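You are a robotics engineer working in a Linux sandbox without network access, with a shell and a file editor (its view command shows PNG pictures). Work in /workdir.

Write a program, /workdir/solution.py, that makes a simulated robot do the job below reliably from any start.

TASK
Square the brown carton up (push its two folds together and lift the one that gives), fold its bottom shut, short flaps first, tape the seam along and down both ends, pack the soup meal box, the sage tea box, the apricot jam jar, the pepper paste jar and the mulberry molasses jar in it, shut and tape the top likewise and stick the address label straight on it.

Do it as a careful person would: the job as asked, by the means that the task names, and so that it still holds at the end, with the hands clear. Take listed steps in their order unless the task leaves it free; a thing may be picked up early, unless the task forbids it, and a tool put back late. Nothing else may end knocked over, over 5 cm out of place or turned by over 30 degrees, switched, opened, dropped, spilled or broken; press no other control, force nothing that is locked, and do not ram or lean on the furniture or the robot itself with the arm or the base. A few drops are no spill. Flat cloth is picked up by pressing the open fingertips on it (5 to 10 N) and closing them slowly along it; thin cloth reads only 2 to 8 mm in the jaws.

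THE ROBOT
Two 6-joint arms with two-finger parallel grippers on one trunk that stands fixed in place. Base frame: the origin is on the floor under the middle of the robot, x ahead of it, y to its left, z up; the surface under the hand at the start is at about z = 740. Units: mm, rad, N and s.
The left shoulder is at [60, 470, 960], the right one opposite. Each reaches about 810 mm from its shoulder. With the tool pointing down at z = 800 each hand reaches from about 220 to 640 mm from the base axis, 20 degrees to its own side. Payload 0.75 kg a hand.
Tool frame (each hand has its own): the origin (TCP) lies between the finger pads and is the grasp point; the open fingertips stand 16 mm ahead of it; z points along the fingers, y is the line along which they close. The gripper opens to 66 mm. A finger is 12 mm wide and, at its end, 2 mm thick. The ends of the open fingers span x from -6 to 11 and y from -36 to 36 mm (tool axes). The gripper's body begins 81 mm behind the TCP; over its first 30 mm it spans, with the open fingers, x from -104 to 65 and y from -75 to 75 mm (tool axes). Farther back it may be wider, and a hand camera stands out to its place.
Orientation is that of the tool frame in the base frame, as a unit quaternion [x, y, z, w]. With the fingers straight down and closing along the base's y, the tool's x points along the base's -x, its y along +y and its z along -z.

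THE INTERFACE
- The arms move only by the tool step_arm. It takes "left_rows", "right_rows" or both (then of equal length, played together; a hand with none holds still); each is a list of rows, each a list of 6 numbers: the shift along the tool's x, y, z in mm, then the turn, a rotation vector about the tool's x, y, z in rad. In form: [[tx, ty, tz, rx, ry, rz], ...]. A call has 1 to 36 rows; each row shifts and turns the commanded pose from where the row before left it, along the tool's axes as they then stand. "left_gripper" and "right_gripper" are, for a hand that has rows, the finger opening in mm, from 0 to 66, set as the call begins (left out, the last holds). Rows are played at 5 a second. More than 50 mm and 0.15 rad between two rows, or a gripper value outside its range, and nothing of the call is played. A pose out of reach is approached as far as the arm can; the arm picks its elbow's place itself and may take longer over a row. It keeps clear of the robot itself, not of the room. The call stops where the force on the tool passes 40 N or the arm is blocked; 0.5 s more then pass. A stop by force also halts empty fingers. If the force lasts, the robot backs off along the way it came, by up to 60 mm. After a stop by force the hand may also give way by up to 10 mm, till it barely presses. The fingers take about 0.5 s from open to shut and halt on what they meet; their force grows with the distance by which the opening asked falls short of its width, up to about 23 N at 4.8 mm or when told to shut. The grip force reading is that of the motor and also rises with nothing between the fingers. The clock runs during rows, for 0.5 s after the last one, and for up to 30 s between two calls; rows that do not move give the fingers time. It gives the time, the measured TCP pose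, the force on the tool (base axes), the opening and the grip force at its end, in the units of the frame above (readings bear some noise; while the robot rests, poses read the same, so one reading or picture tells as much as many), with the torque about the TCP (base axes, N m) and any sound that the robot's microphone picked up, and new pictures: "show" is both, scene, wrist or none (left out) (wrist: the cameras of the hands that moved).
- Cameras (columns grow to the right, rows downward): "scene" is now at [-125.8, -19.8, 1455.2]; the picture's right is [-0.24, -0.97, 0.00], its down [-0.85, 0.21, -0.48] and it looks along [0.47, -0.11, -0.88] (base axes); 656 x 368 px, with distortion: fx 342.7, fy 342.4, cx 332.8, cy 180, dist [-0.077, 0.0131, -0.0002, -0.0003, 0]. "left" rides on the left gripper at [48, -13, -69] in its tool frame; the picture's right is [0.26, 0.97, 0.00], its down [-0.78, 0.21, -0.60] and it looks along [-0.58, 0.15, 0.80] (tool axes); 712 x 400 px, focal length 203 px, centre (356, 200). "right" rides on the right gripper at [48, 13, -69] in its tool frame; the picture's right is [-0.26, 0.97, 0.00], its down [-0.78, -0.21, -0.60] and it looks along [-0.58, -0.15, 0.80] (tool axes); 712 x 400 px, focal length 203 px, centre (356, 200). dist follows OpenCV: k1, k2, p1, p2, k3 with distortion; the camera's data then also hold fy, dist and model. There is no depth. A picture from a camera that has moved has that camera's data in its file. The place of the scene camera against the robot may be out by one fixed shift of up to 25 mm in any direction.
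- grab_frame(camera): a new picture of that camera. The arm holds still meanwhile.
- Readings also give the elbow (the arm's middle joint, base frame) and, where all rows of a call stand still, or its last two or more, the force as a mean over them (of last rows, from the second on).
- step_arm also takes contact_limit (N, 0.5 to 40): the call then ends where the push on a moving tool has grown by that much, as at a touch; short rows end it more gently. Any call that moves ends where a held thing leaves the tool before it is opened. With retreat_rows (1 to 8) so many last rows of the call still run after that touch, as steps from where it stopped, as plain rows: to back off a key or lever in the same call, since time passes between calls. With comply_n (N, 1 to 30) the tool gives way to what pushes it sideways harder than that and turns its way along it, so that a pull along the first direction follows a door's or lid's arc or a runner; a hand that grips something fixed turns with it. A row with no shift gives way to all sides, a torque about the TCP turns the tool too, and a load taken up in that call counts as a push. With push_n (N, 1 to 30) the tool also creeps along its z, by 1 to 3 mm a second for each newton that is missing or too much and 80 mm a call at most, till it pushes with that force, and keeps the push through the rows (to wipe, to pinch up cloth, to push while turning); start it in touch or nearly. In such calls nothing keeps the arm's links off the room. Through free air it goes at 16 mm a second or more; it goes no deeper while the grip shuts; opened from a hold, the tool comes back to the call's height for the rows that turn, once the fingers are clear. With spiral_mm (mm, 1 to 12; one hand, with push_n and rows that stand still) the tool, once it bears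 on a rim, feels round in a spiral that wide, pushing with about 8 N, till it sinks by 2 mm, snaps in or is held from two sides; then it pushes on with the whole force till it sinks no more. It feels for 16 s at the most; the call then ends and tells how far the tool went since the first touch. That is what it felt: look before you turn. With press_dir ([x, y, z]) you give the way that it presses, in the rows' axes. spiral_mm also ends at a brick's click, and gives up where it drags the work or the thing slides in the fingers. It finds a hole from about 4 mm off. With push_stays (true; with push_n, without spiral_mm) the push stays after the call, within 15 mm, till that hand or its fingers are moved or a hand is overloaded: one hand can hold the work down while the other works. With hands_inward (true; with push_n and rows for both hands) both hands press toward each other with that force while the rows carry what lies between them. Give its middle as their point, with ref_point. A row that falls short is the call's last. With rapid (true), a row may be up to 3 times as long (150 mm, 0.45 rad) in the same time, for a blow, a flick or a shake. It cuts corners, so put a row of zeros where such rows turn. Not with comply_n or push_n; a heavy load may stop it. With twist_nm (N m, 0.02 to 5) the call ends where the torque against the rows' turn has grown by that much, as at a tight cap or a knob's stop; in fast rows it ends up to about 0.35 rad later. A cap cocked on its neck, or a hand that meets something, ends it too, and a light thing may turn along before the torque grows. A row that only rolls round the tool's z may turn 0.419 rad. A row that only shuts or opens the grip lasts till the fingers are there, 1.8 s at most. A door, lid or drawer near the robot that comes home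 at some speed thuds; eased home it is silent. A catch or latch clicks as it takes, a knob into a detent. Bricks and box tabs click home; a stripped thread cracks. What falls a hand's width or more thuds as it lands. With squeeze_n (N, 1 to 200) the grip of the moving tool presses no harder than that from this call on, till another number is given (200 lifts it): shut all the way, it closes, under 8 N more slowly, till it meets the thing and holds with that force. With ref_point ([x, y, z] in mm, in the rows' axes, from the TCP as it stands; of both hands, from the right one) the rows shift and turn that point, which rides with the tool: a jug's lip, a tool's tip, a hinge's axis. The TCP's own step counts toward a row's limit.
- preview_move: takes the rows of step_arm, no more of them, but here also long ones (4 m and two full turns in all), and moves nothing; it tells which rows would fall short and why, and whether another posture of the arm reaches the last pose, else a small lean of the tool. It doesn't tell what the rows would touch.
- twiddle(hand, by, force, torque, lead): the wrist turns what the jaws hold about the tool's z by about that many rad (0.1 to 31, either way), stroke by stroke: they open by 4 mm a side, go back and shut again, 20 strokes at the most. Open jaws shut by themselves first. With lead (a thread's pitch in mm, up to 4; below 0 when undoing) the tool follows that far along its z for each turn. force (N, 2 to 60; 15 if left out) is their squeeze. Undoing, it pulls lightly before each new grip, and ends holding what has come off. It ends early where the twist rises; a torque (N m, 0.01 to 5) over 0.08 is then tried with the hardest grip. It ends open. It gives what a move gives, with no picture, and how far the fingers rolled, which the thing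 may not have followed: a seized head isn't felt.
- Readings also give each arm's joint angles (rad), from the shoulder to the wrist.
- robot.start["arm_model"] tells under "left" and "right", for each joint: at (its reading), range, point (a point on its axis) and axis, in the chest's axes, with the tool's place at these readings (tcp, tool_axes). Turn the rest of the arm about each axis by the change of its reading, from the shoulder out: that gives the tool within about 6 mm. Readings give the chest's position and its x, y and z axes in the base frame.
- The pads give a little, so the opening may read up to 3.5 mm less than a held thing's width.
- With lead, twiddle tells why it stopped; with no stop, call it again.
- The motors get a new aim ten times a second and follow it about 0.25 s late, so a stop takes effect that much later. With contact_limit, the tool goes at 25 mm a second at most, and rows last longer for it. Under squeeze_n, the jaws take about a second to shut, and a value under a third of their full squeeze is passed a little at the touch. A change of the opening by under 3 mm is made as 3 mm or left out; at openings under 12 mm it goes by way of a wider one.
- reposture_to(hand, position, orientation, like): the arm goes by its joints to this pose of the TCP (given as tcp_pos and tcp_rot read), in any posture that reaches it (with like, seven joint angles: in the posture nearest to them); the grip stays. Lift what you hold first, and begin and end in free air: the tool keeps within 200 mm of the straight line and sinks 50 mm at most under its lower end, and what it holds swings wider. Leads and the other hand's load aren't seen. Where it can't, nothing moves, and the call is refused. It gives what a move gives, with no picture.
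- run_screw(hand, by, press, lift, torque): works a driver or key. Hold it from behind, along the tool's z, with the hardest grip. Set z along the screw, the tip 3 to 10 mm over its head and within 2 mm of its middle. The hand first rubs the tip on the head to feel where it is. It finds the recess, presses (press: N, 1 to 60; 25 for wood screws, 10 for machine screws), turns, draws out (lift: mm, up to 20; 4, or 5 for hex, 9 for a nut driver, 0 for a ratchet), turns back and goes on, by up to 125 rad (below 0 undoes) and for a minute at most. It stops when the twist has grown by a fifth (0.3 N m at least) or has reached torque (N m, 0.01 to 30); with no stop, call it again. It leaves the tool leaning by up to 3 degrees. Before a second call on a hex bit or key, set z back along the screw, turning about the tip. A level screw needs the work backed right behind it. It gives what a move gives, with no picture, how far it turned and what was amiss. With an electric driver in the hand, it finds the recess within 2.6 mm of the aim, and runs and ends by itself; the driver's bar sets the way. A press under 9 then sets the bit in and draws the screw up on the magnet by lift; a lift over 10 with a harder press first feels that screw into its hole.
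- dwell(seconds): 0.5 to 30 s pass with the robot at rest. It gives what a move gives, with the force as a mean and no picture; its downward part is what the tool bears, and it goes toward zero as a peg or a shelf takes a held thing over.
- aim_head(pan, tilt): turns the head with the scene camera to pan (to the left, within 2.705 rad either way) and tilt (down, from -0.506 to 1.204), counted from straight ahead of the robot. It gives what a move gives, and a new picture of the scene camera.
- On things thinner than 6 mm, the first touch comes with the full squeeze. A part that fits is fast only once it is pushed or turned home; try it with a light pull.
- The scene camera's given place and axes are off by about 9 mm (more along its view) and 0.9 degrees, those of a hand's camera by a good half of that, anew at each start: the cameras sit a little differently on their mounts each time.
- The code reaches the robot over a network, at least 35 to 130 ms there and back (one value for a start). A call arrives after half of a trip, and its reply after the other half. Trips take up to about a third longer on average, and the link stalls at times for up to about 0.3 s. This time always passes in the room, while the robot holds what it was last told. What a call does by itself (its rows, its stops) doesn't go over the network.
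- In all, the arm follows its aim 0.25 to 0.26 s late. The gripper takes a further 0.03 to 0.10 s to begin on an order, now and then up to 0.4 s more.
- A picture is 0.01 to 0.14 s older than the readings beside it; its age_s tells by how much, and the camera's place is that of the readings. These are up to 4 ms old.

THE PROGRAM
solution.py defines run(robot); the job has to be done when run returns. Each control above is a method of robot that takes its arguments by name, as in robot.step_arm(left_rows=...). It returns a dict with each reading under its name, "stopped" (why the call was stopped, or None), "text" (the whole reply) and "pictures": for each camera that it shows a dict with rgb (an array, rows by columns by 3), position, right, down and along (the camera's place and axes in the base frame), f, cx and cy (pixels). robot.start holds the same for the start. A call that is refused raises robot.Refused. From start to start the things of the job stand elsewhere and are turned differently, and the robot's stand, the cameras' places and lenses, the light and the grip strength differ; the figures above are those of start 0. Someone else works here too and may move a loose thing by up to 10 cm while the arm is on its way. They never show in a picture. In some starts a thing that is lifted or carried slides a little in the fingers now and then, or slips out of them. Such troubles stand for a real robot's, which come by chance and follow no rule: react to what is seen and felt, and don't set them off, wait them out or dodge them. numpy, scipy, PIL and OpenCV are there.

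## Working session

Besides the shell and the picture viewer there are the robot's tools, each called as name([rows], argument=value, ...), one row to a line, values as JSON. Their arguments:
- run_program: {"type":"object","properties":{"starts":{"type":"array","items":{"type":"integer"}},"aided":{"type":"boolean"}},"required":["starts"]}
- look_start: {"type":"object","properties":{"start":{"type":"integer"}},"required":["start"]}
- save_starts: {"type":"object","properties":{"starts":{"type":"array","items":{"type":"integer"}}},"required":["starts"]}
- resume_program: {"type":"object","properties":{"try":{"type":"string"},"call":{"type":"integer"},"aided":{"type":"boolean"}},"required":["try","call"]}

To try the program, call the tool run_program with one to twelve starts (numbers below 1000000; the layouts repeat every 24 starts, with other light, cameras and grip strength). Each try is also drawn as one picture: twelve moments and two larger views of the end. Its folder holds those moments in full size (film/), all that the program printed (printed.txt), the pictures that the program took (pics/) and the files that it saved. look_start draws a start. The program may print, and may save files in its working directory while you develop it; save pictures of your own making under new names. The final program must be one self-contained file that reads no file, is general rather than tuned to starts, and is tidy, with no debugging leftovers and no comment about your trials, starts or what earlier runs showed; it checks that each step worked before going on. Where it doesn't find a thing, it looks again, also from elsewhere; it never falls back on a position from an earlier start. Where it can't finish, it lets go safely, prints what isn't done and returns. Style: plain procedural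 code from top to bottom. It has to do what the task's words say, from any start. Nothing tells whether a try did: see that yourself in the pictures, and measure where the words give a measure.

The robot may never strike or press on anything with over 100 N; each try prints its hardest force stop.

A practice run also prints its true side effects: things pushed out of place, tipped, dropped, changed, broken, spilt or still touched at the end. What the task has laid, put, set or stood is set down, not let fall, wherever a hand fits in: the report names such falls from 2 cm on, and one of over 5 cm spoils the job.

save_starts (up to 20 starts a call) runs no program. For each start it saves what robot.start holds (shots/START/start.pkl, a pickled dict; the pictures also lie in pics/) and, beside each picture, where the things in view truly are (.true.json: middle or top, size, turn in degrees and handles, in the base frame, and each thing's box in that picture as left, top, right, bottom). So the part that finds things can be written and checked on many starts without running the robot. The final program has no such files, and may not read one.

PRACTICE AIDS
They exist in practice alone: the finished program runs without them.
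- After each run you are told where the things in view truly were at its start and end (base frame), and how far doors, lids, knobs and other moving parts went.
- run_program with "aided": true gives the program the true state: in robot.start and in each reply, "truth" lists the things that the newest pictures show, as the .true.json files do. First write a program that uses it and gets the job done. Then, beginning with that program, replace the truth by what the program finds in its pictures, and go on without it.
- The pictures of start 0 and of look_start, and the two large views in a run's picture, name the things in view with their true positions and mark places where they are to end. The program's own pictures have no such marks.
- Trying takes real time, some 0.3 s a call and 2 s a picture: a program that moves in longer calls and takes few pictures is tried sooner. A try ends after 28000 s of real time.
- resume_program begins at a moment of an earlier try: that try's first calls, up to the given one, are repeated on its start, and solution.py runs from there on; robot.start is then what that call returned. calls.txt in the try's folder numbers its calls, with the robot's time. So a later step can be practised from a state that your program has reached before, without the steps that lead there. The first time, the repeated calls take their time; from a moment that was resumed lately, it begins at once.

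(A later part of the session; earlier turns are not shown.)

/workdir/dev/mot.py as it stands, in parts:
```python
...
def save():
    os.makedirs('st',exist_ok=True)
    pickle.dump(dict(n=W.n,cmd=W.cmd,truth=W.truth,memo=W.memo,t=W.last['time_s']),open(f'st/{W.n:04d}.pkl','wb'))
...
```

```bash
cd /workdir && ls runs | tail -20 && ls runs/181_start64 && cat runs/181_start64/printed.txt && wc -l runs/181_start64/calls.txt && ls runs/181_start64/pics | head -100
```

```text
178_start16
179_start18
179_start19
179_start20
179_start21
179_start22
179_start23
180_start22
181_start60
181_start61
181_start62
181_start63
181_start64
181_start65
181_start66
181_start67
181_start68
181_start69
181_start70
181_start71
calls.txt
film
film.png
pics
printed.txt
solution.py
Stopped: the soup meal box cannot be packed. Not done: pack the soup meal box, pack the sage tea box, pack the apricot jam jar, pack the pepper paste jar, pack the mulberry molasses jar, shut the top, tape the top, stick the label on.
586 runs/181_start64/calls.txt
000_left.json
000_left.png
000_right.json
000_right.png
000_scene.json
000_scene.png
003_scene.json
003_scene.png
004_scene.json
004_scene.png
007_left.json
007_left.png
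011_left.json
011_left.png
014_left.json
014_left.png
018_left.json
018_left.png
021_left.json
021_left.png
025_left.json
025_left.png
028_left.json
028_left.png
033_right.json
033_right.png
037_right.json
037_right.png
040_right.json
040_right.png
044_right.json
044_right.png
048_right.json
048_right.png
051_right.json
051_right.png
055_right.json
055_right.png
057_scene.json
057_scene.png
061_left.json
061_left.png
078_scene.json
078_scene.png
083_left.json
083_left.png
098_scene.json
098_scene.png
102_left.json
102_left.png
117_scene.json
117_scene.png
121_left.json
121_left.png
138_scene.json
138_scene.png
141_right.json
141_right.png
157_scene.json
157_scene.png
161_left.json
161_left.png
175_scene.json
175_scene.png
178_scene.json
178_scene.png
190_scene.json
190_scene.png
208_scene.json
208_scene.png
225_scene.json
225_scene.png
249_scene.json
249_scene.png
260_scene.json
260_scene.png
297_scene.json
297_scene.png
298_scene.json
298_scene.png
302_right.json
302_right.png
312_right.json
312_right.png
313_scene.json
313_scene.png
318_scene.json
318_scene.png
322_right.json
322_right.png
326_right.json
326_right.png
337_right.json
337_right.png
348_right.json
348_right.png
355_scene.json
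355_scene.png
356_scene.json
356_scene.png
```

View /workdir/runs/181_start64/film.png

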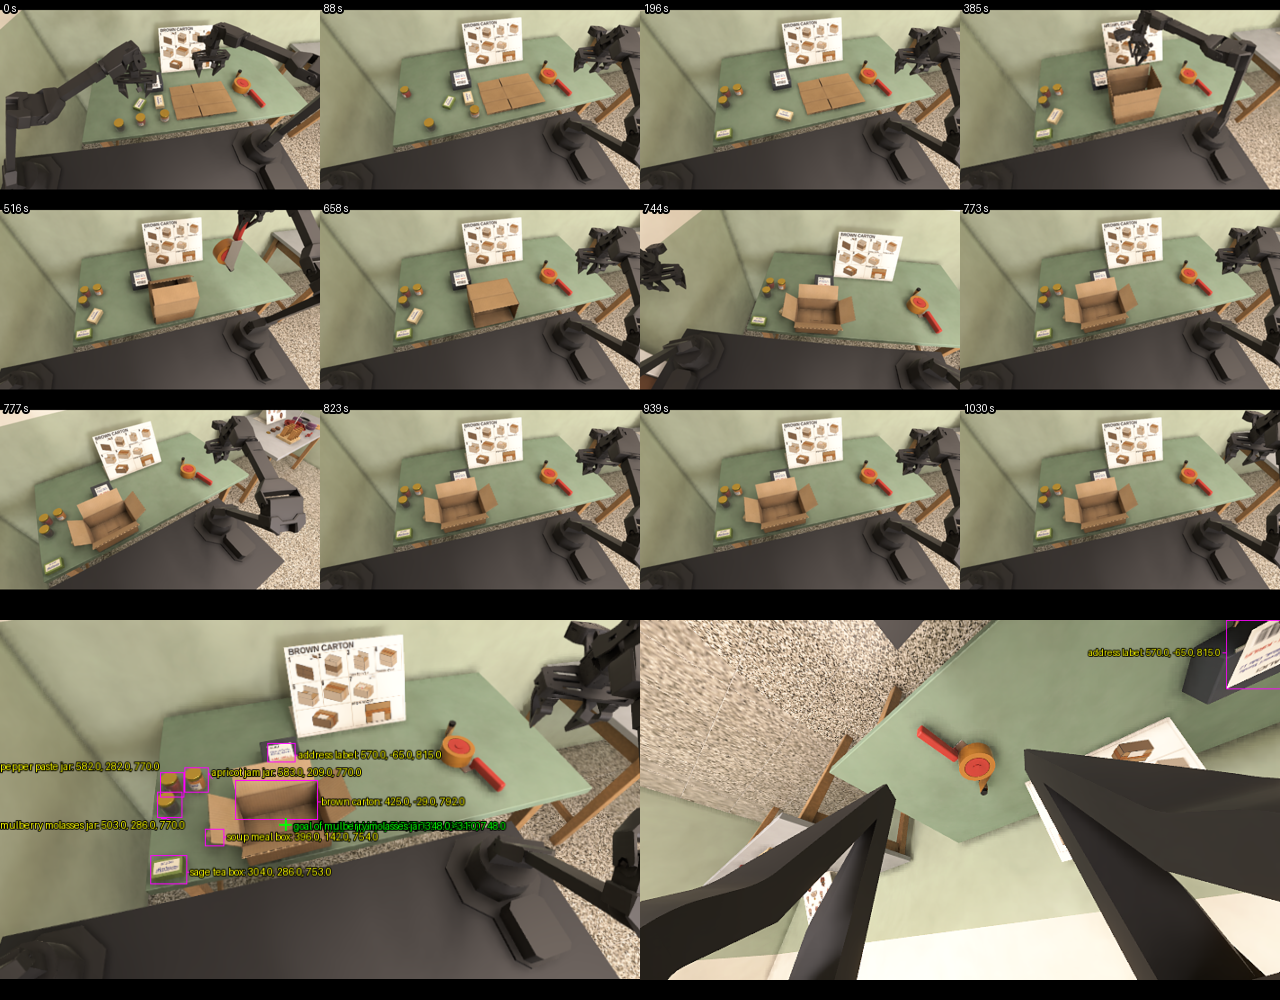

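```bash
cd /workdir && ls runs/181_start64/pics | grep png | tail -60 | tr '\n' ' '; echo; sed -n 440,586p runs/181_start64/calls.txt | cut -c1-150 | head -90
```

```text
302_right.png 312_right.png 313_scene.png 318_scene.png 322_right.png 326_right.png 337_right.png 348_right.png 355_scene.png 356_scene.png 360_left.png 365_right.png 367_scene.png 368_scene.png 381_scene.png 391_scene.png 409_scene.png 413_left.png 422_left.png 425_left.png 428_left.png 431_scene.png 432_scene.png 433_scene.png 434_scene.png 435_scene.png 436_scene.png 437_scene.png 440_left.png 444_left.png 448_right.png 452_left.png 455_left.png 458_left.png 461_scene.png 462_scene.png 463_scene.png 464_scene.png 465_scene.png 466_scene.png 467_scene.png 470_left.png 474_left.png 478_right.png 483_left.png 499_scene.png 504_left.png 516_scene.png 521_left.png 534_scene.png 539_left.png 553_scene.png 558_left.png 572_scene.png 577_left.png 590_scene.png 595_left.png 609_scene.png 614_left.png 626_scene.png 
440 798.1 s reposture_to
441 799.1 s dwell
442 799.2 s grab_frame
443 800.4 s step_arm
444 801.4 s step_arm
445 803.5 s step_arm
446 805.1 s step_arm
447 810.9 s step_arm
448 811.8 s step_arm
449 812.7 s step_arm
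450 813.7 s step_arm
451 814.6 s step_arm
452 815.8 s step_arm
453 817.3 s step_arm
454 818.7 s step_arm
455 820.5 s step_arm
456 823.1 s reposture_to
457 823.1 s grab_frame
458 824.1 s reposture_to
459 827.2 s reposture_to
460 828.7 s step_arm
461 829.8 s dwell
462 829.8 s grab_frame
463 831.1 s step_arm
464 832.2 s step_arm
465 834.4 s step_arm
466 835.9 s step_arm
467 841.8 s step_arm
468 842.5 s step_arm
469 843.7 s step_arm
470 845.2 s step_arm
471 846.6 s step_arm
472 848.5 s step_arm
473 851.1 s reposture_to
474 851.1 s grab_frame
475 852.2 s reposture_to
476 855.4 s reposture_to
477 857.0 s step_arm
478 858.0 s dwell
479 858.1 s grab_frame
480 859.3 s step_arm
481 860.3 s step_arm
482 862.4 s step_arm
483 864.0 s step_arm
484 869.8 s step_arm
485 870.6 s step_arm
486 871.5 s step_arm
487 872.7 s step_arm
488 874.2 s step_arm
489 875.6 s step_arm
490 877.3 s step_arm
491 880.0 s reposture_to
492 880.0 s grab_frame
493 881.0 s reposture_to
494 884.0 s reposture_to
495 885.3 s step_arm
496 886.4 s dwell
497 886.4 s grab_frame
498 887.7 s step_arm
499 888.6 s step_arm
500 889.6 s step_arm
501 890.5 s step_arm
502 892.7 s step_arm
503 894.2 s step_arm
504 900.2 s step_arm
505 900.9 s step_arm
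506 902.1 s step_arm
507 903.6 s step_arm
508 905.0 s step_arm
509 906.7 s step_arm
510 909.4 s reposture_to
511 909.4 s grab_frame
512 910.4 s reposture_to
513 913.4 s reposture_to
514 915.0 s step_arm
515 916.0 s dwell
516 916.0 s grab_frame
517 917.3 s step_arm
518 918.2 s step_arm
519 920.4 s step_arm
520 921.9 s step_arm
521 927.7 s step_arm
522 928.5 s step_arm
523 929.5 s step_arm
524 930.4 s step_arm
525 931.5 s step_arm
526 933.1 s step_arm
527 934.5 s step_arm
528 936.2 s step_arm
529 938.9 s reposture_to
```

```bash
cd /workdir && cat src/d_goods.py src/h_pack.py
```

```text
# ---------------------------------------------------------------- picking and placing

PITCHES = 0, 10, 20, 30, 40, -10, -20
PACKING_ROOM = block((350, -22), 0, (140, 175), TABLE + 150)  # what the open carton takes up while it is packed


def holding_pose(name, x, y, floor, yaw, pitch):
    """The hand's pose round one of the goods that stands at x, y on a floor."""
    return vec(x, y, floor + (50 if name in JARS else 25 + 16 * (cos(pitch) - 1) + 6 * abs(sin(pitch)))), facing(yaw, pitch)


def merit(hand, name, pose):
    """How much room the open hand has on its way in to a pose; negative if it cannot get there."""
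    way = [backed(pose, by) for by in (0, 30, 60, 100)]
    if not reachable(hand, way + [raised(pose, 120)]):
        return -100
    joints = inverse(hand, pose)
    return min(22, *(clearance(hull(step), [name]) for step in way)) - 2 * abs(joints[3]) - abs(joints[5])


def grasp_yaws(name):
    return range(-180, 180, 15) if name in JARS else state.places[name][2] + vec(-90, 90)


def best_grasp(hand, name, pitches):
    """The merit, yaw and pitch of the best way to take a thing."""
    x, y, _ = state.places[name]
    return max((merit(hand, name, holding_pose(name, x, y, TABLE, yaw, pitch)) - 0.15 * abs(pitch - pitches[0]), yaw, pitch)
               for pitch in pitches for yaw in grasp_yaws(name))


def packing_pitch(name):
    return 5 if name in JARS else 20


def packing_merit(name, x, y, yaw):
    """The merit of taking one of the goods from a place when the open carton stands ready for it."""
    pose = holding_pose(name, x, y, TABLE, yaw, packing_pitch(name))
    return min(merit('left', name, pose), gap(hull(pose), PACKING_ROOM))


def other_things(name):
    return [thing for other, thing in state.things.items() if other != name]


def find_again(name):
    """Look all over the table for one of the goods that is not where it was; tells if it is there."""
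    park('left', 'right')
    for view in views_from_elsewhere():
        place = find_good(view, name, but=other_things(name))
        if place is not None:
            note_place(name, place)
            return True
    return False


def review_goods():
    """With the hands parked, note where any of the goods has got to that is no longer where it was."""
    def moved(place):
        return place is None or np.linalg.norm(place[:2] - state.places[name][:2]) > 25

    view = look()
    for name in GOODS:
        if name in state.things and moved(measure(view, name, state.places[name])):
            place = find_good(view, name, state.places[name], other_things(name))
            if place is not None and moved(place):
                note('      review', name, state.places[name].round(), place.round())
                note_place(name, place)


def is_holding(hand, name):
    return abs(opening(hand) - GOODS[name][0] + 1) < 5


def close_look(hand, name):
    """Measure one of the goods under the hand, from other places too if glare or a finger spoils the view."""
    place = find_good(look(hand), name, state.places[name], other_things(name))
    for pose in [shifted(state.aim[hand], state.aim[hand][1] @ vec(x, 0, -25)) for x in (45, -45)]:
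        if place is None and reachable(hand, [pose]) and clearance(hull(pose)) > 10:
            go(hand, pose)
            place = find_good(look(hand), name, state.places[name], other_things(name))
    return place


def pick_up(hand, name, pitches):
    """Take one of the goods off the table; tells the pitch at which it is held, or None if it cannot be had."""
    for _ in range(5):
        worth, yaw, pitch = best_grasp(hand, name, pitches)
        if worth < -5:
            return None
        was = state.places[name]
        travel(hand, backed(holding_pose(name, *was[:2], TABLE, yaw, pitch), 100))
        if opening(hand) < 64:
            set_grip(hand, 66)
        place = close_look(hand, name)
        if place is None:
            find_again(name)
            continue
        note_place(name, place)
        turn = 0 if name in JARS else wrap(place[2] - was[2], 180)
        pose = holding_pose(name, *place[:2], TABLE, yaw + turn, pitch)
        if np.linalg.norm(place[:2] - was[:2]) > 20 or abs(turn) > 15 or not reachable(hand, [pose], room=0.03):
            continue
        go(hand, backed(pose, 45), step=25)
        settle(hand)
        go(hand, backed(pose, 38), step=5)
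        go(hand, pose, step=5, contact_limit=12)
        if state.aim[hand][0][2] < pose[0][2] + 9:
            set_grip(hand, 0)
            if is_holding(hand, name):
                state.load[hand] = 1.5 if name in JARS else 0.5, (0, 0, 0)
                return pitch
            set_grip(hand, 66)
        go(hand, backed(pose, 100), step=20)
    raise Trouble(f'the {name} cannot be picked up')


def carry(hand, name, pose):
    """Take what the hand holds to just above a pose, no higher than need be; tells if it is still held."""
    start, joints = pose_now(hand), joints_now(hand)
    load = circle(28, -50) if name in JARS else circle(48, -20)
    turn = wrap(heading(pose[1][:, 1]) - heading(start[1][:, 1]))
    for first, height, whole in itertools.product((220, 80), range(30, 220, 15), (turn, turn - 360 * np.sign(turn))):
        way = [(vec(*(start[0] + part * (pose[0] - start[0]))[:2], start[0][2] + min(height, first + 300 * part)),
                rot_z(part * whole) @ start[1]) for part in np.linspace(0, 1, 25)]
        way[-1] = way[-1][0], pose[1]
        if (way[-1][0][2] > pose[0][2] + 25 and reachable(hand, way, joints, 0.03)
                and min(clearance(np.vstack([hull(step, 52), step[0] + load]), [name]) for step in way) > 10):
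            go(hand, way, step=25)
            return is_holding(hand, name)
    raise Trouble(f'there is no way to carry the {name}')


def set_down(hand, pose):
    """Lower what the hand holds to a pose, let go and withdraw."""
    go(hand, raised(pose, 24), step=15)
    settle(hand)
    go(hand, raised(pose, 16), step=4)
    go(hand, raised(pose, -2), step=4, contact_limit=8)
    state.load[hand] = NO_LOAD
    set_grip(hand, 62)
    go(hand, raised(state.aim[hand], 75), step=15)


def elbow_room(name, place, things):
    """How far one of the goods would stand from these things and from the table's edges."""
    width, length, _ = GOODS[name]
    ring = placed(np.array([(x * width / 2, y * length / 2, 0) for x in (-1, 0, 1) for y in (-1, -0.5, 0, 0.5, 1)]), *place)
    edges = place[0] - state.table_front - 25, state.table_left - 45 - place[1]
    return min(*edges, *(beside(ring, thing).min() for thing in things))


def in_the_way(x, y):
    """Whether one of the goods would stand where the carton is worked on."""
    return y < (208 if x < 550 else 110)


def parking_spots(hand, name):
    """Where a hand may put one of the goods, best first: the left one far left, the right one where the left can take it."""
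    if hand == 'right':
        return sorted(itertools.product(range(280, 501, 20), range(-40, 201, 20)), key=lambda spot: spot[1] - 0.3 * spot[0])
    spots = itertools.product(range(260, 581, 20), np.arange(state.table_left - 62, 100, -15))
    return sorted((spot for spot in spots if not in_the_way(spot[0] - 5, spot[1] - 5)),
                  key=lambda spot: -spot[1] + spot[0] * (-0.8 if name in JARS else 0.2))


def parking_place(hand, name, pitch):
    """x, y and the hand's yaw at a place where one of the goods is easy to put and to take."""
    things = other_things(name) + [block(state.places[box], state.places[box][2], (62, 15), 0)
                                   for box in BOXES if box != name and box in state.things]
    best = -5, *state.places[name][:2], heading(pose_now(hand)[1][:, 1]) - 90
    for x, y in parking_spots(hand, name):
        for yaw in (-90, -60, -30, 0, -120, 30, -150, 60, 180, 90):
            room = elbow_room(name, (x, y, yaw + 90), things)
            if room > max(6, best[0]):
                pose = holding_pose(name, x, y, TABLE, yaw, pitch)
                later = packing_merit(name, x, y, yaw) if hand == 'left' else merit('left', name, pose) + 10
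                best = max(best, (min(merit(hand, name, pose), max(later, 0), room), x, y, yaw))
        if best[0] > 14:
            break
    return best[1:]


def shift_good(hand, name):
    """Move one of the goods out of the way."""
    pitch = pick_up(hand, name, PITCHES)
    if pitch is not None:
        x, y, yaw = parking_place(hand, name, pitch)
        pose = holding_pose(name, x, y, TABLE, yaw, pitch)
        if carry(hand, name, pose):
            set_down(hand, pose)
            note_place(name, (x, y, yaw + 90))
        else:
            find_again(name)


def push_box(name, hands):
    """Push a box that the jaws cannot get round to a freer place with shut fingers; tells if there is a way to."""
    def moved(angle, length):
        return place + length * rot_z(place[2] + angle)[:, 0]

    def ease(angle, length):
        rooms = [elbow_room(name, moved(angle, part), other_things(name)) for part in np.linspace(0, length, 9)]
        if min(rooms) < min(rooms[0], 8) - 8:
            return -100
        state.places[name] = moved(angle, length)
        worth = max(best_grasp(hand, name, PITCHES)[0] for hand in hands)
        state.places[name] = place
        return min(worth, 12)

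    def way(angle, length, axes):
        behind = 28 + 0.5 / max(abs(cos(angle)) / GOODS[name][0], abs(sin(angle)) / GOODS[name][1])
        return [tip_at(vec(*moved(angle, along - behind)[:2], TABLE + height), axes) for along, height in
                ((0, 125), (0, 14), (length / 2, 14), (length + 17, 14), (length + 5, 17), (length + 5, 125))]

    def room(hand, *push):
        poses = way(*push)
        if not reachable(hand, poses):
            return -100
        return min(15, clearance(hull(poses[1], 0)), *(clearance(hull(pose, 0), [name]) for pose in poses))

    place = state.places[name]
    eases = {shift: ease(*shift) for shift in itertools.product(range(0, 360, 15), (50, 100))}
    pushes = [(hand, *shift, facing(yaw * SIDE[hand], pitch)) for shift in eases if eases[shift] > -3
              for hand in hands for pitch in (10, 30, 50) for yaw in (-30, -60, 0, -90, 30, -120, 60)]
    hand, *push = max(pushes, key=lambda p: eases[p[1:3]] + 2 * room(*p) - 6 * abs(sin(2 * p[1])), default=[None])
    if hand is None or room(hand, *push) < 0:
        return False
    travel(hand, way(*push)[0])
    set_grip(hand, 66)
    seen = close_look(hand, name)
    if seen is None:
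        find_again(name)
    elif np.linalg.norm(seen[:2] - place[:2]) > 20:
        note_place(name, seen)
    else:
        place = vec(*seen[:2], place[2])
        poses = way(*push)
        go(hand, raised(poses[1], 30), grip=0, step=15)
        settle(hand)
        go(hand, poses[1:4], step=8)
        go(hand, poses[4:], step=15)
        note_place(name, moved(*push[:2]))
    return True


def make_way(name, stuck=()):
    """Move one of the goods to a better place or, if it cannot be moved, the neighbour that hems it in."""
    def gain(other):
        thing = state.things.pop(other)
        worth = best_grasp('left', name, PITCHES)[0]
        state.things[other] = thing
        return worth - 0.05 * np.linalg.norm((state.places[other] - state.places[name])[:2])

    hands = ['left'] if 'carton' in state.things else SIDE
    hand = next((hand for hand in hands if best_grasp(hand, name, PITCHES)[0] > -3), None)
    others = [other for other in GOODS if other in state.things and other not in (name, *stuck)]
    if hand:
        shift_good(hand, name)
    elif not (name in BOXES and push_box(name, hands)) and others:
        return make_way(max(others, key=gain), (name, *stuck))
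    park(*[hand] if hand else hands)
    review_goods()


def clear_goods():
    """Move the goods out of the way of the work on the carton, to where the left hand can take them."""
    for _ in range(14):
        astray = [name for name in GOODS if in_the_way(*state.places[name][:2])]
        hemmed = [name for name in GOODS
                  if max(packing_merit(name, *state.places[name][:2], yaw) for yaw in grasp_yaws(name)) < 2]
        if not astray + hemmed:
            break
        was = dict(state.places)
        make_way(max(astray or hemmed[:1], key=lambda name: best_grasp('left', name, PITCHES)[0]))
        if not astray and all(np.abs(state.places[name] - was[name]).max() < 10 for name in GOODS):
            break
    if astray:
        raise Trouble('the goods cannot be moved out of the way')


# ---------------------------------------------------------------- packing

FLOOR = TABLE + 7
# Where each of the goods goes down into the carton, where it is set down, and the yaw of the hand.
STOWAGE = {'soup meal box': ((0, -45), (0, -64, FLOOR), -90), 'sage tea box': ((0, -45), (0, -64, FLOOR + 28), -90),
           'apricot jam jar': ((0, 55), (0, 80, FLOOR), 90), 'pepper paste jar': ((28, 20), (40, 23, FLOOR), 0),
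           'mulberry molasses jar': ((-29, 20), (-30, 22, FLOOR), 180)}


def stow(name, pitch):
    """Carry what the left hand holds into the carton; tells if it stayed in the fingers till it was over the carton."""
    def held(x, y, floor):
        return holding_pose(name, *placed(vec(x, y, floor), *state.carton), state.carton[2] + yaw, pitch)

    entry, (x, y, floor), yaw = STOWAGE[name]
    if not carry('left', name, held(entry[0], entry[1] + 15, TOP_RIM)):
        return False
    go('left', held(*entry, TOP_RIM + 8), step=15)
    settle('left')
    if is_holding('left', name) and not go('left', [held(*entry, floor + 18), held(x, y, floor + 16)], step=8):
        go('left', held(x, y, floor - 3), step=4, contact_limit=8); peek()
    state.load['left'] = NO_LOAD
    set_grip('left', 62)
    go('left', [raised(state.aim['left'], 40), held(entry[0], entry[1] + 15, TOP_RIM + 50)], step=15)
    return True


def is_packed(name):
    """Whether the top of one of the goods shows at its place in the carton."""
    x, y, floor = STOWAGE[name][1]
    _, rgb = plan(look(), floor + GOODS[name][2], placed(vec(x, y, 0), *state.carton)[:2], (20, 20))
    return (shows(rgb, GOLD) if name in JARS else shows(rgb, PALE) | shows(rgb, SAGE)).mean() > 0.1


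def pack(name):
    """Put one of the goods into the open carton."""
    for _ in range(8):
        pitch = pick_up('left', name, [packing_pitch(name)])
        if pitch is None:
            park('left')
            make_way(name)
            continue
        stowed = stow(name, pitch)
        state.load['left'] = NO_LOAD
        park('left')
        locate_carton(TOP_RIM, SPREAD, loose=10)
        if stowed and (is_packed(name) or not find_again(name)):
            del state.things[name]
            return review_goods()
    raise Trouble(f'the {name} cannot be packed')
```

```bash
cd /workdir && python3 -c "
from PIL import Image, ImageDraw
import glob
n=['409_scene','413_left','422_left','431_scene','440_left','461_scene','483_left','504_left','577_left']
W=Image.new('RGB',(712*3,400*3))
for i,k in enumerate(n):
    im=Image.open(f'runs/181_start64/pics/{k}.png').convert('RGB')
    ImageDraw.Draw(im).text((5,5),k,fill=(255,0,0))
    W.paste(im,(712*(i%3),400*(i//3)))
W.resize((1780,1000)).save('tmp/m.png')
"; cat src/e_erect.py | sed -n 1,400p
```

```text
# ---------------------------------------------------------------- setting the carton up

def drag_flat_carton():
    """Slide the flat carton under the fingertips of both hands to where they have room at its folds."""
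    def over(hand, hold, part, height=0):
        point = placed(vec(*hold[:2], TABLE + 12 + height), *place + part * (goal - place))
        return tip_at(point, facing(heading(point - shoulder(hand)), hold[2]))

    def hold_for(hand, ys, share):
        for hold in itertools.product((0, -40, -90, 40), ys, (15, 25, 35, 45, 0)):
            way = [over(hand, hold, 0, 70)] + [over(hand, hold, part) for part in (0, share / 2, share)]
            if reachable(hand, way) and min(clearance(hull(pose, 0), ['flat carton']) for pose in way) > 12:
                return hold
        return None

    def pulling(hand, part):
        pull = unit(over(hand, holds[hand], part + 0.01)[0] - over(hand, holds[hand], part)[0])
        return pressing(hand, over(hand, holds[hand], part, heights[hand]), 2.5 * pull + vec(0, 0, -7))

    gun = state.places['tape gun']
    goal, both = vec(max(320, gun[0] - 70), max(-210, gun[1] + 433), 0), {'left': (70, 30), 'right': (-200, -160)}
    for _ in range(6):
        park('left', 'right')
        place, heights = find_anywhere('flat carton', find_flat_carton), {}
        if (np.abs(place - goal) < (15, 15, 5)).all():
            return place
        for share, spots in ((1, both), (0.5, both), (0.5, {'right': (-74,)}), (0.5, {'left': (-74,)})):
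            holds = {hand: hold_for(hand, ys, share) for hand, ys in spots.items()}
            if all(holds.values()):
                break
        else:
            break
        for hand, hold in holds.items():
            travel(hand, over(hand, hold, 0, 70))
            set_grip(hand, 0)
            heights[hand] = touch_down(hand, over(hand, hold, 0))
        move({hand: [pulling(hand, part) for part in np.linspace(0, share, 8)] for hand in holds}, step=8)
        move({hand: [raised(pose_now(hand), height) for height in (10, 70)] for hand in holds}, step=12)
    raise Trouble('the flat carton cannot be slid into place')


def fold_aim(hand, place, level, lean, angle, force=0, off=0):
    """A hand's aim at its fold of the lying carton, whose short walls stand at this angle and bear this force.

    The left hand is a stop on the table; the right one has the upper edge of its fingertips in the fold's
    notch. The carton is let slide to the right as it rises.
    """
    bending = np.interp(angle, (2, 5, 20), (-3, 0, 4)) * (force > 0)
    push = force * vec(0, cos(angle), -sin(angle)) + bending * vec(0, sin(angle), cos(angle))
    if hand == 'left':
        axes, tip = facing(-90, np.interp(angle, (40, 90), (35, 44)), -90), TIP
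        point, push = vec(0, 113 + off, level), vec(0, -push[1], -2 - 0.4 * push[1])
    else:
        axes, tip = facing(90, np.interp(angle, (40, 130), (lean, 0))), (-6, 0, 16)
        point = vec(0, -111 - 150 * cos(angle) - off, level + 2 + 150 * sin(angle))
    frame, slide = rot_z(place[2]), vec(0, np.interp(angle, (15, 50), (0, 50)), 0)
    return pressing(hand, tip_at(placed(point - slide, *place), frame @ axes, tip), frame @ push, tip)


def square_up():
    """Push the folds together, lift the right one and bend the walls past square, for they spring back."""
    def aim(hand, *stage):
        return fold_aim(hand, place, level[hand], lean, *stage)

    def push(hands, *stages):
        move({hand: [aim(hand, *stage) for stage in stages] for hand in hands}, step=6)

    lean = 36
    for _ in range(5):
        place, level = drag_flat_carton(), dict.fromkeys(SIDE, TABLE)
        for hand in SIDE:
            travel(hand, raised(aim(hand, 2, 0, 16), 70))
            set_grip(hand, 0 if hand == 'left' else 66)
            level[hand] += touch_down(hand, aim(hand, 2, 0, 16))
        push(SIDE, (2, 1, 12), (2, 1), (2, 10), (10, 10), (12, 20), (15, 20), (25, 13), (40, 9))
        span = np.linalg.norm(backed(pose_now('left'), -16)[0] - backed(pose_now('right'), -16)[0])
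        note('span', span); peek()
        if 348 < span < 364:
            break
        if span > 360:  # the carton has tilted as a whole
            push(SIDE, (25, 9), (12, 9), (8, 2), (8, 0, 25))
        lean += 3 if span > 360 else -3
        move({hand: backed(pose_now(hand), 80) for hand in SIDE}, step=15)
    else:
        raise Trouble('the flat carton does not open')
    push(SIDE, (50, 9), (60, 10), (70, 12), (80, 15), (93, 17))
    go('left', [raised(aim('left', 93, 0, off), height) for off, height in ((22, 6), (90, 110))], step=15)
    park('left')
    push(['right'], (100, 16), (110, 13), (120, 10), (130, 8), (138, 8))
    call('dwell', seconds=20)
    push(['right'], *((angle, 3) for angle in (130, 120, 110, 100)))
    nudge('right', (0, -20, 50))
    park('right')
    del state.things['flat carton']
    state.carton = place - 55 * rot_z(place[2])[:, 1]
    skew, _ = locate_carton(LYING)
    if abs(skew) > 12:
        raise Trouble('the carton does not stay square')


def stand_up(rim, x, y):
    """Take the lying carton by its upper near flap and stand it on its far end, with that flap's hinge at rim."""
    def holding(hinge, yaw, pitch, back=35):
        return backed((hinge, rot_z(yaw) @ rot_y(pitch) @ facing(10, 90, -90)), back)

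    for _ in range(3):
        yaw, start = state.carton[2], placed(vec(-50.5, 0, TABLE + 155), *state.carton)
        before = raised(holding(start, yaw, 25, 130), 60)
        travel('right', before)
        set_grip('right', 66)
        go('right', [raised(holding(start, yaw, 25, back), -12) for back in (120, 35)], step=15)
        go('right', holding(start, yaw, 25), step=4, wait=3, grip=0); peek()
        if opening('right') > 1.5:
            break
        set_grip('right', 66)
        go('right', [holding(start, yaw, 25, 120), before], step=15)
        park('right')
        locate_carton(LYING, OPEN, SHUT if rim == TOP_RIM else OPEN)
    else:
        raise Trouble('the carton cannot be taken by its flap')
    end = vec(x + 77, y, rim)
    state.load['right'] = 1, (0, 0, 90)
    go('right', [holding(start + vec(20, 0, 40), yaw, 35), holding(vec(end[0] - 70, start[1], 970), yaw, 55),
                 holding(vec(end[0] - 25, start[1], max(960, rim + 75)), yaw, 80),
                 holding(end + vec(0, 0, 50), 0, 96)], step=15); peek()
    go('right', [holding(end + vec(0, 0, 20), 0, 96), holding(end + vec(0, 0, -2), 0, 92)], step=6); peek()
    state.load['right'] = NO_LOAD
    set_grip('right', 66)
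    go('right', backed(state.aim['right'], 90))
    state.carton, state.carton_line = vec(x, y, 0), x
    note_carton(rim + 77)
    park('right')


def turn_over():
    """Press both hands on the ends of the carton, whose taped bottom is up, and roll it away onto its side."""
    locate_carton(BOTTOM_RIM, SHUT)
    place = state.carton
    start = placed(vec(-48, 0, 0), *place)

    def aim(hand, tilt, height, off=0, force=0, pitch=84):
        s, part = SIDE[hand], sin(tilt)
        frame = rot_z((1 - part) * place[2])
        middle = start + part * (vec(400, -190, 0) - start) + vec(0, 0, TABLE + 148 * cos(tilt) + 126 * sin(tilt) + height)
        axes = frame @ rot_x(s * (90 - pitch)) @ rot_y(15 + tilt) @ facing(-90 * s, 90)
        return pressing(hand, tip_at(middle + s * (113.5 + off) * frame[:, 1], axes), -s * force * frame[:, 1])

    def both(*stages, **options):
        move({hand: [aim(hand, *stage) for stage in stages] for hand in SIDE}, **options)

    for hand in SIDE:
        travel(hand, aim(hand, 0, 130, 57, 0, 60))
        set_grip(hand, 36)
    both((0, 0, 32), step=20)
    both((0, 0), (0, 0, 0, 12), step=5); peek()
    both(*((tilt, 25, 0, 12) for tilt in range(0, 41, 10)), step=10, turn=0.07); peek()
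    both(*((tilt, 25, 0, 12) for tilt in range(50, 91, 10)), step=10, turn=0.07); peek()
    both((90, -6, 0, 12), (90, -6), (90, -6, 37), step=6); peek()
    both((90, 134, 77, 0, 60))
    state.carton = vec(378, -190, 0)
    note_carton(TABLE + 160, 50)
    park('left', 'right')
    locate_carton(LYING, OPEN, SHUT)


def slide_carton(hands, rim, y, flaps):
    """Slide the standing carton straight onto its line at y: one hand pushes an end wall, or two hold both."""
    start, goal = state.carton, vec(state.carton_line if len(hands) > 1 else state.carton[0], y, 0)

    def aim(hand, part, off=0, force=0):
        s, place = SIDE[hand], start + part * (goal - start)
        pose = tip_at(placed(vec(0, s * (113 + off), rim - 46), *place), facing(place[2] - 90 * s, 70))
        return pressing(hand, pose, rot_z(place[2]) @ vec(0, -s * force, 0))

    for hand in hands:
        travel(hand, raised(aim(hand, 0, 95), 40))
        set_grip(hand, 66)
    move({hand: [aim(hand, 0, 60), aim(hand, 0, 10)] for hand in hands}, step=15)
    move({hand: [aim(hand, part, 0, 8 if len(hands) > 1 else 2) for part in np.linspace(0, 1, 6)] for hand in hands}, step=8)
    move({hand: [aim(hand, 1, 60), raised(aim(hand, 1, 95), 40)] for hand in hands}, step=15)
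    state.carton = goal
    note_carton(rim + 40, 70)
    park(*hands)
    locate_carton(rim, flaps, loose=10)


def straighten_carton(rim, flaps):
    """Bring the standing carton back to its place if it has been knocked."""
    locate_carton(rim, flaps)
    for _ in range(2):
        if (np.abs(state.carton - (state.carton_line, -188, 0)) > (22, 30, 7)).any():
            slide_carton(SIDE, rim, -188, flaps)
```

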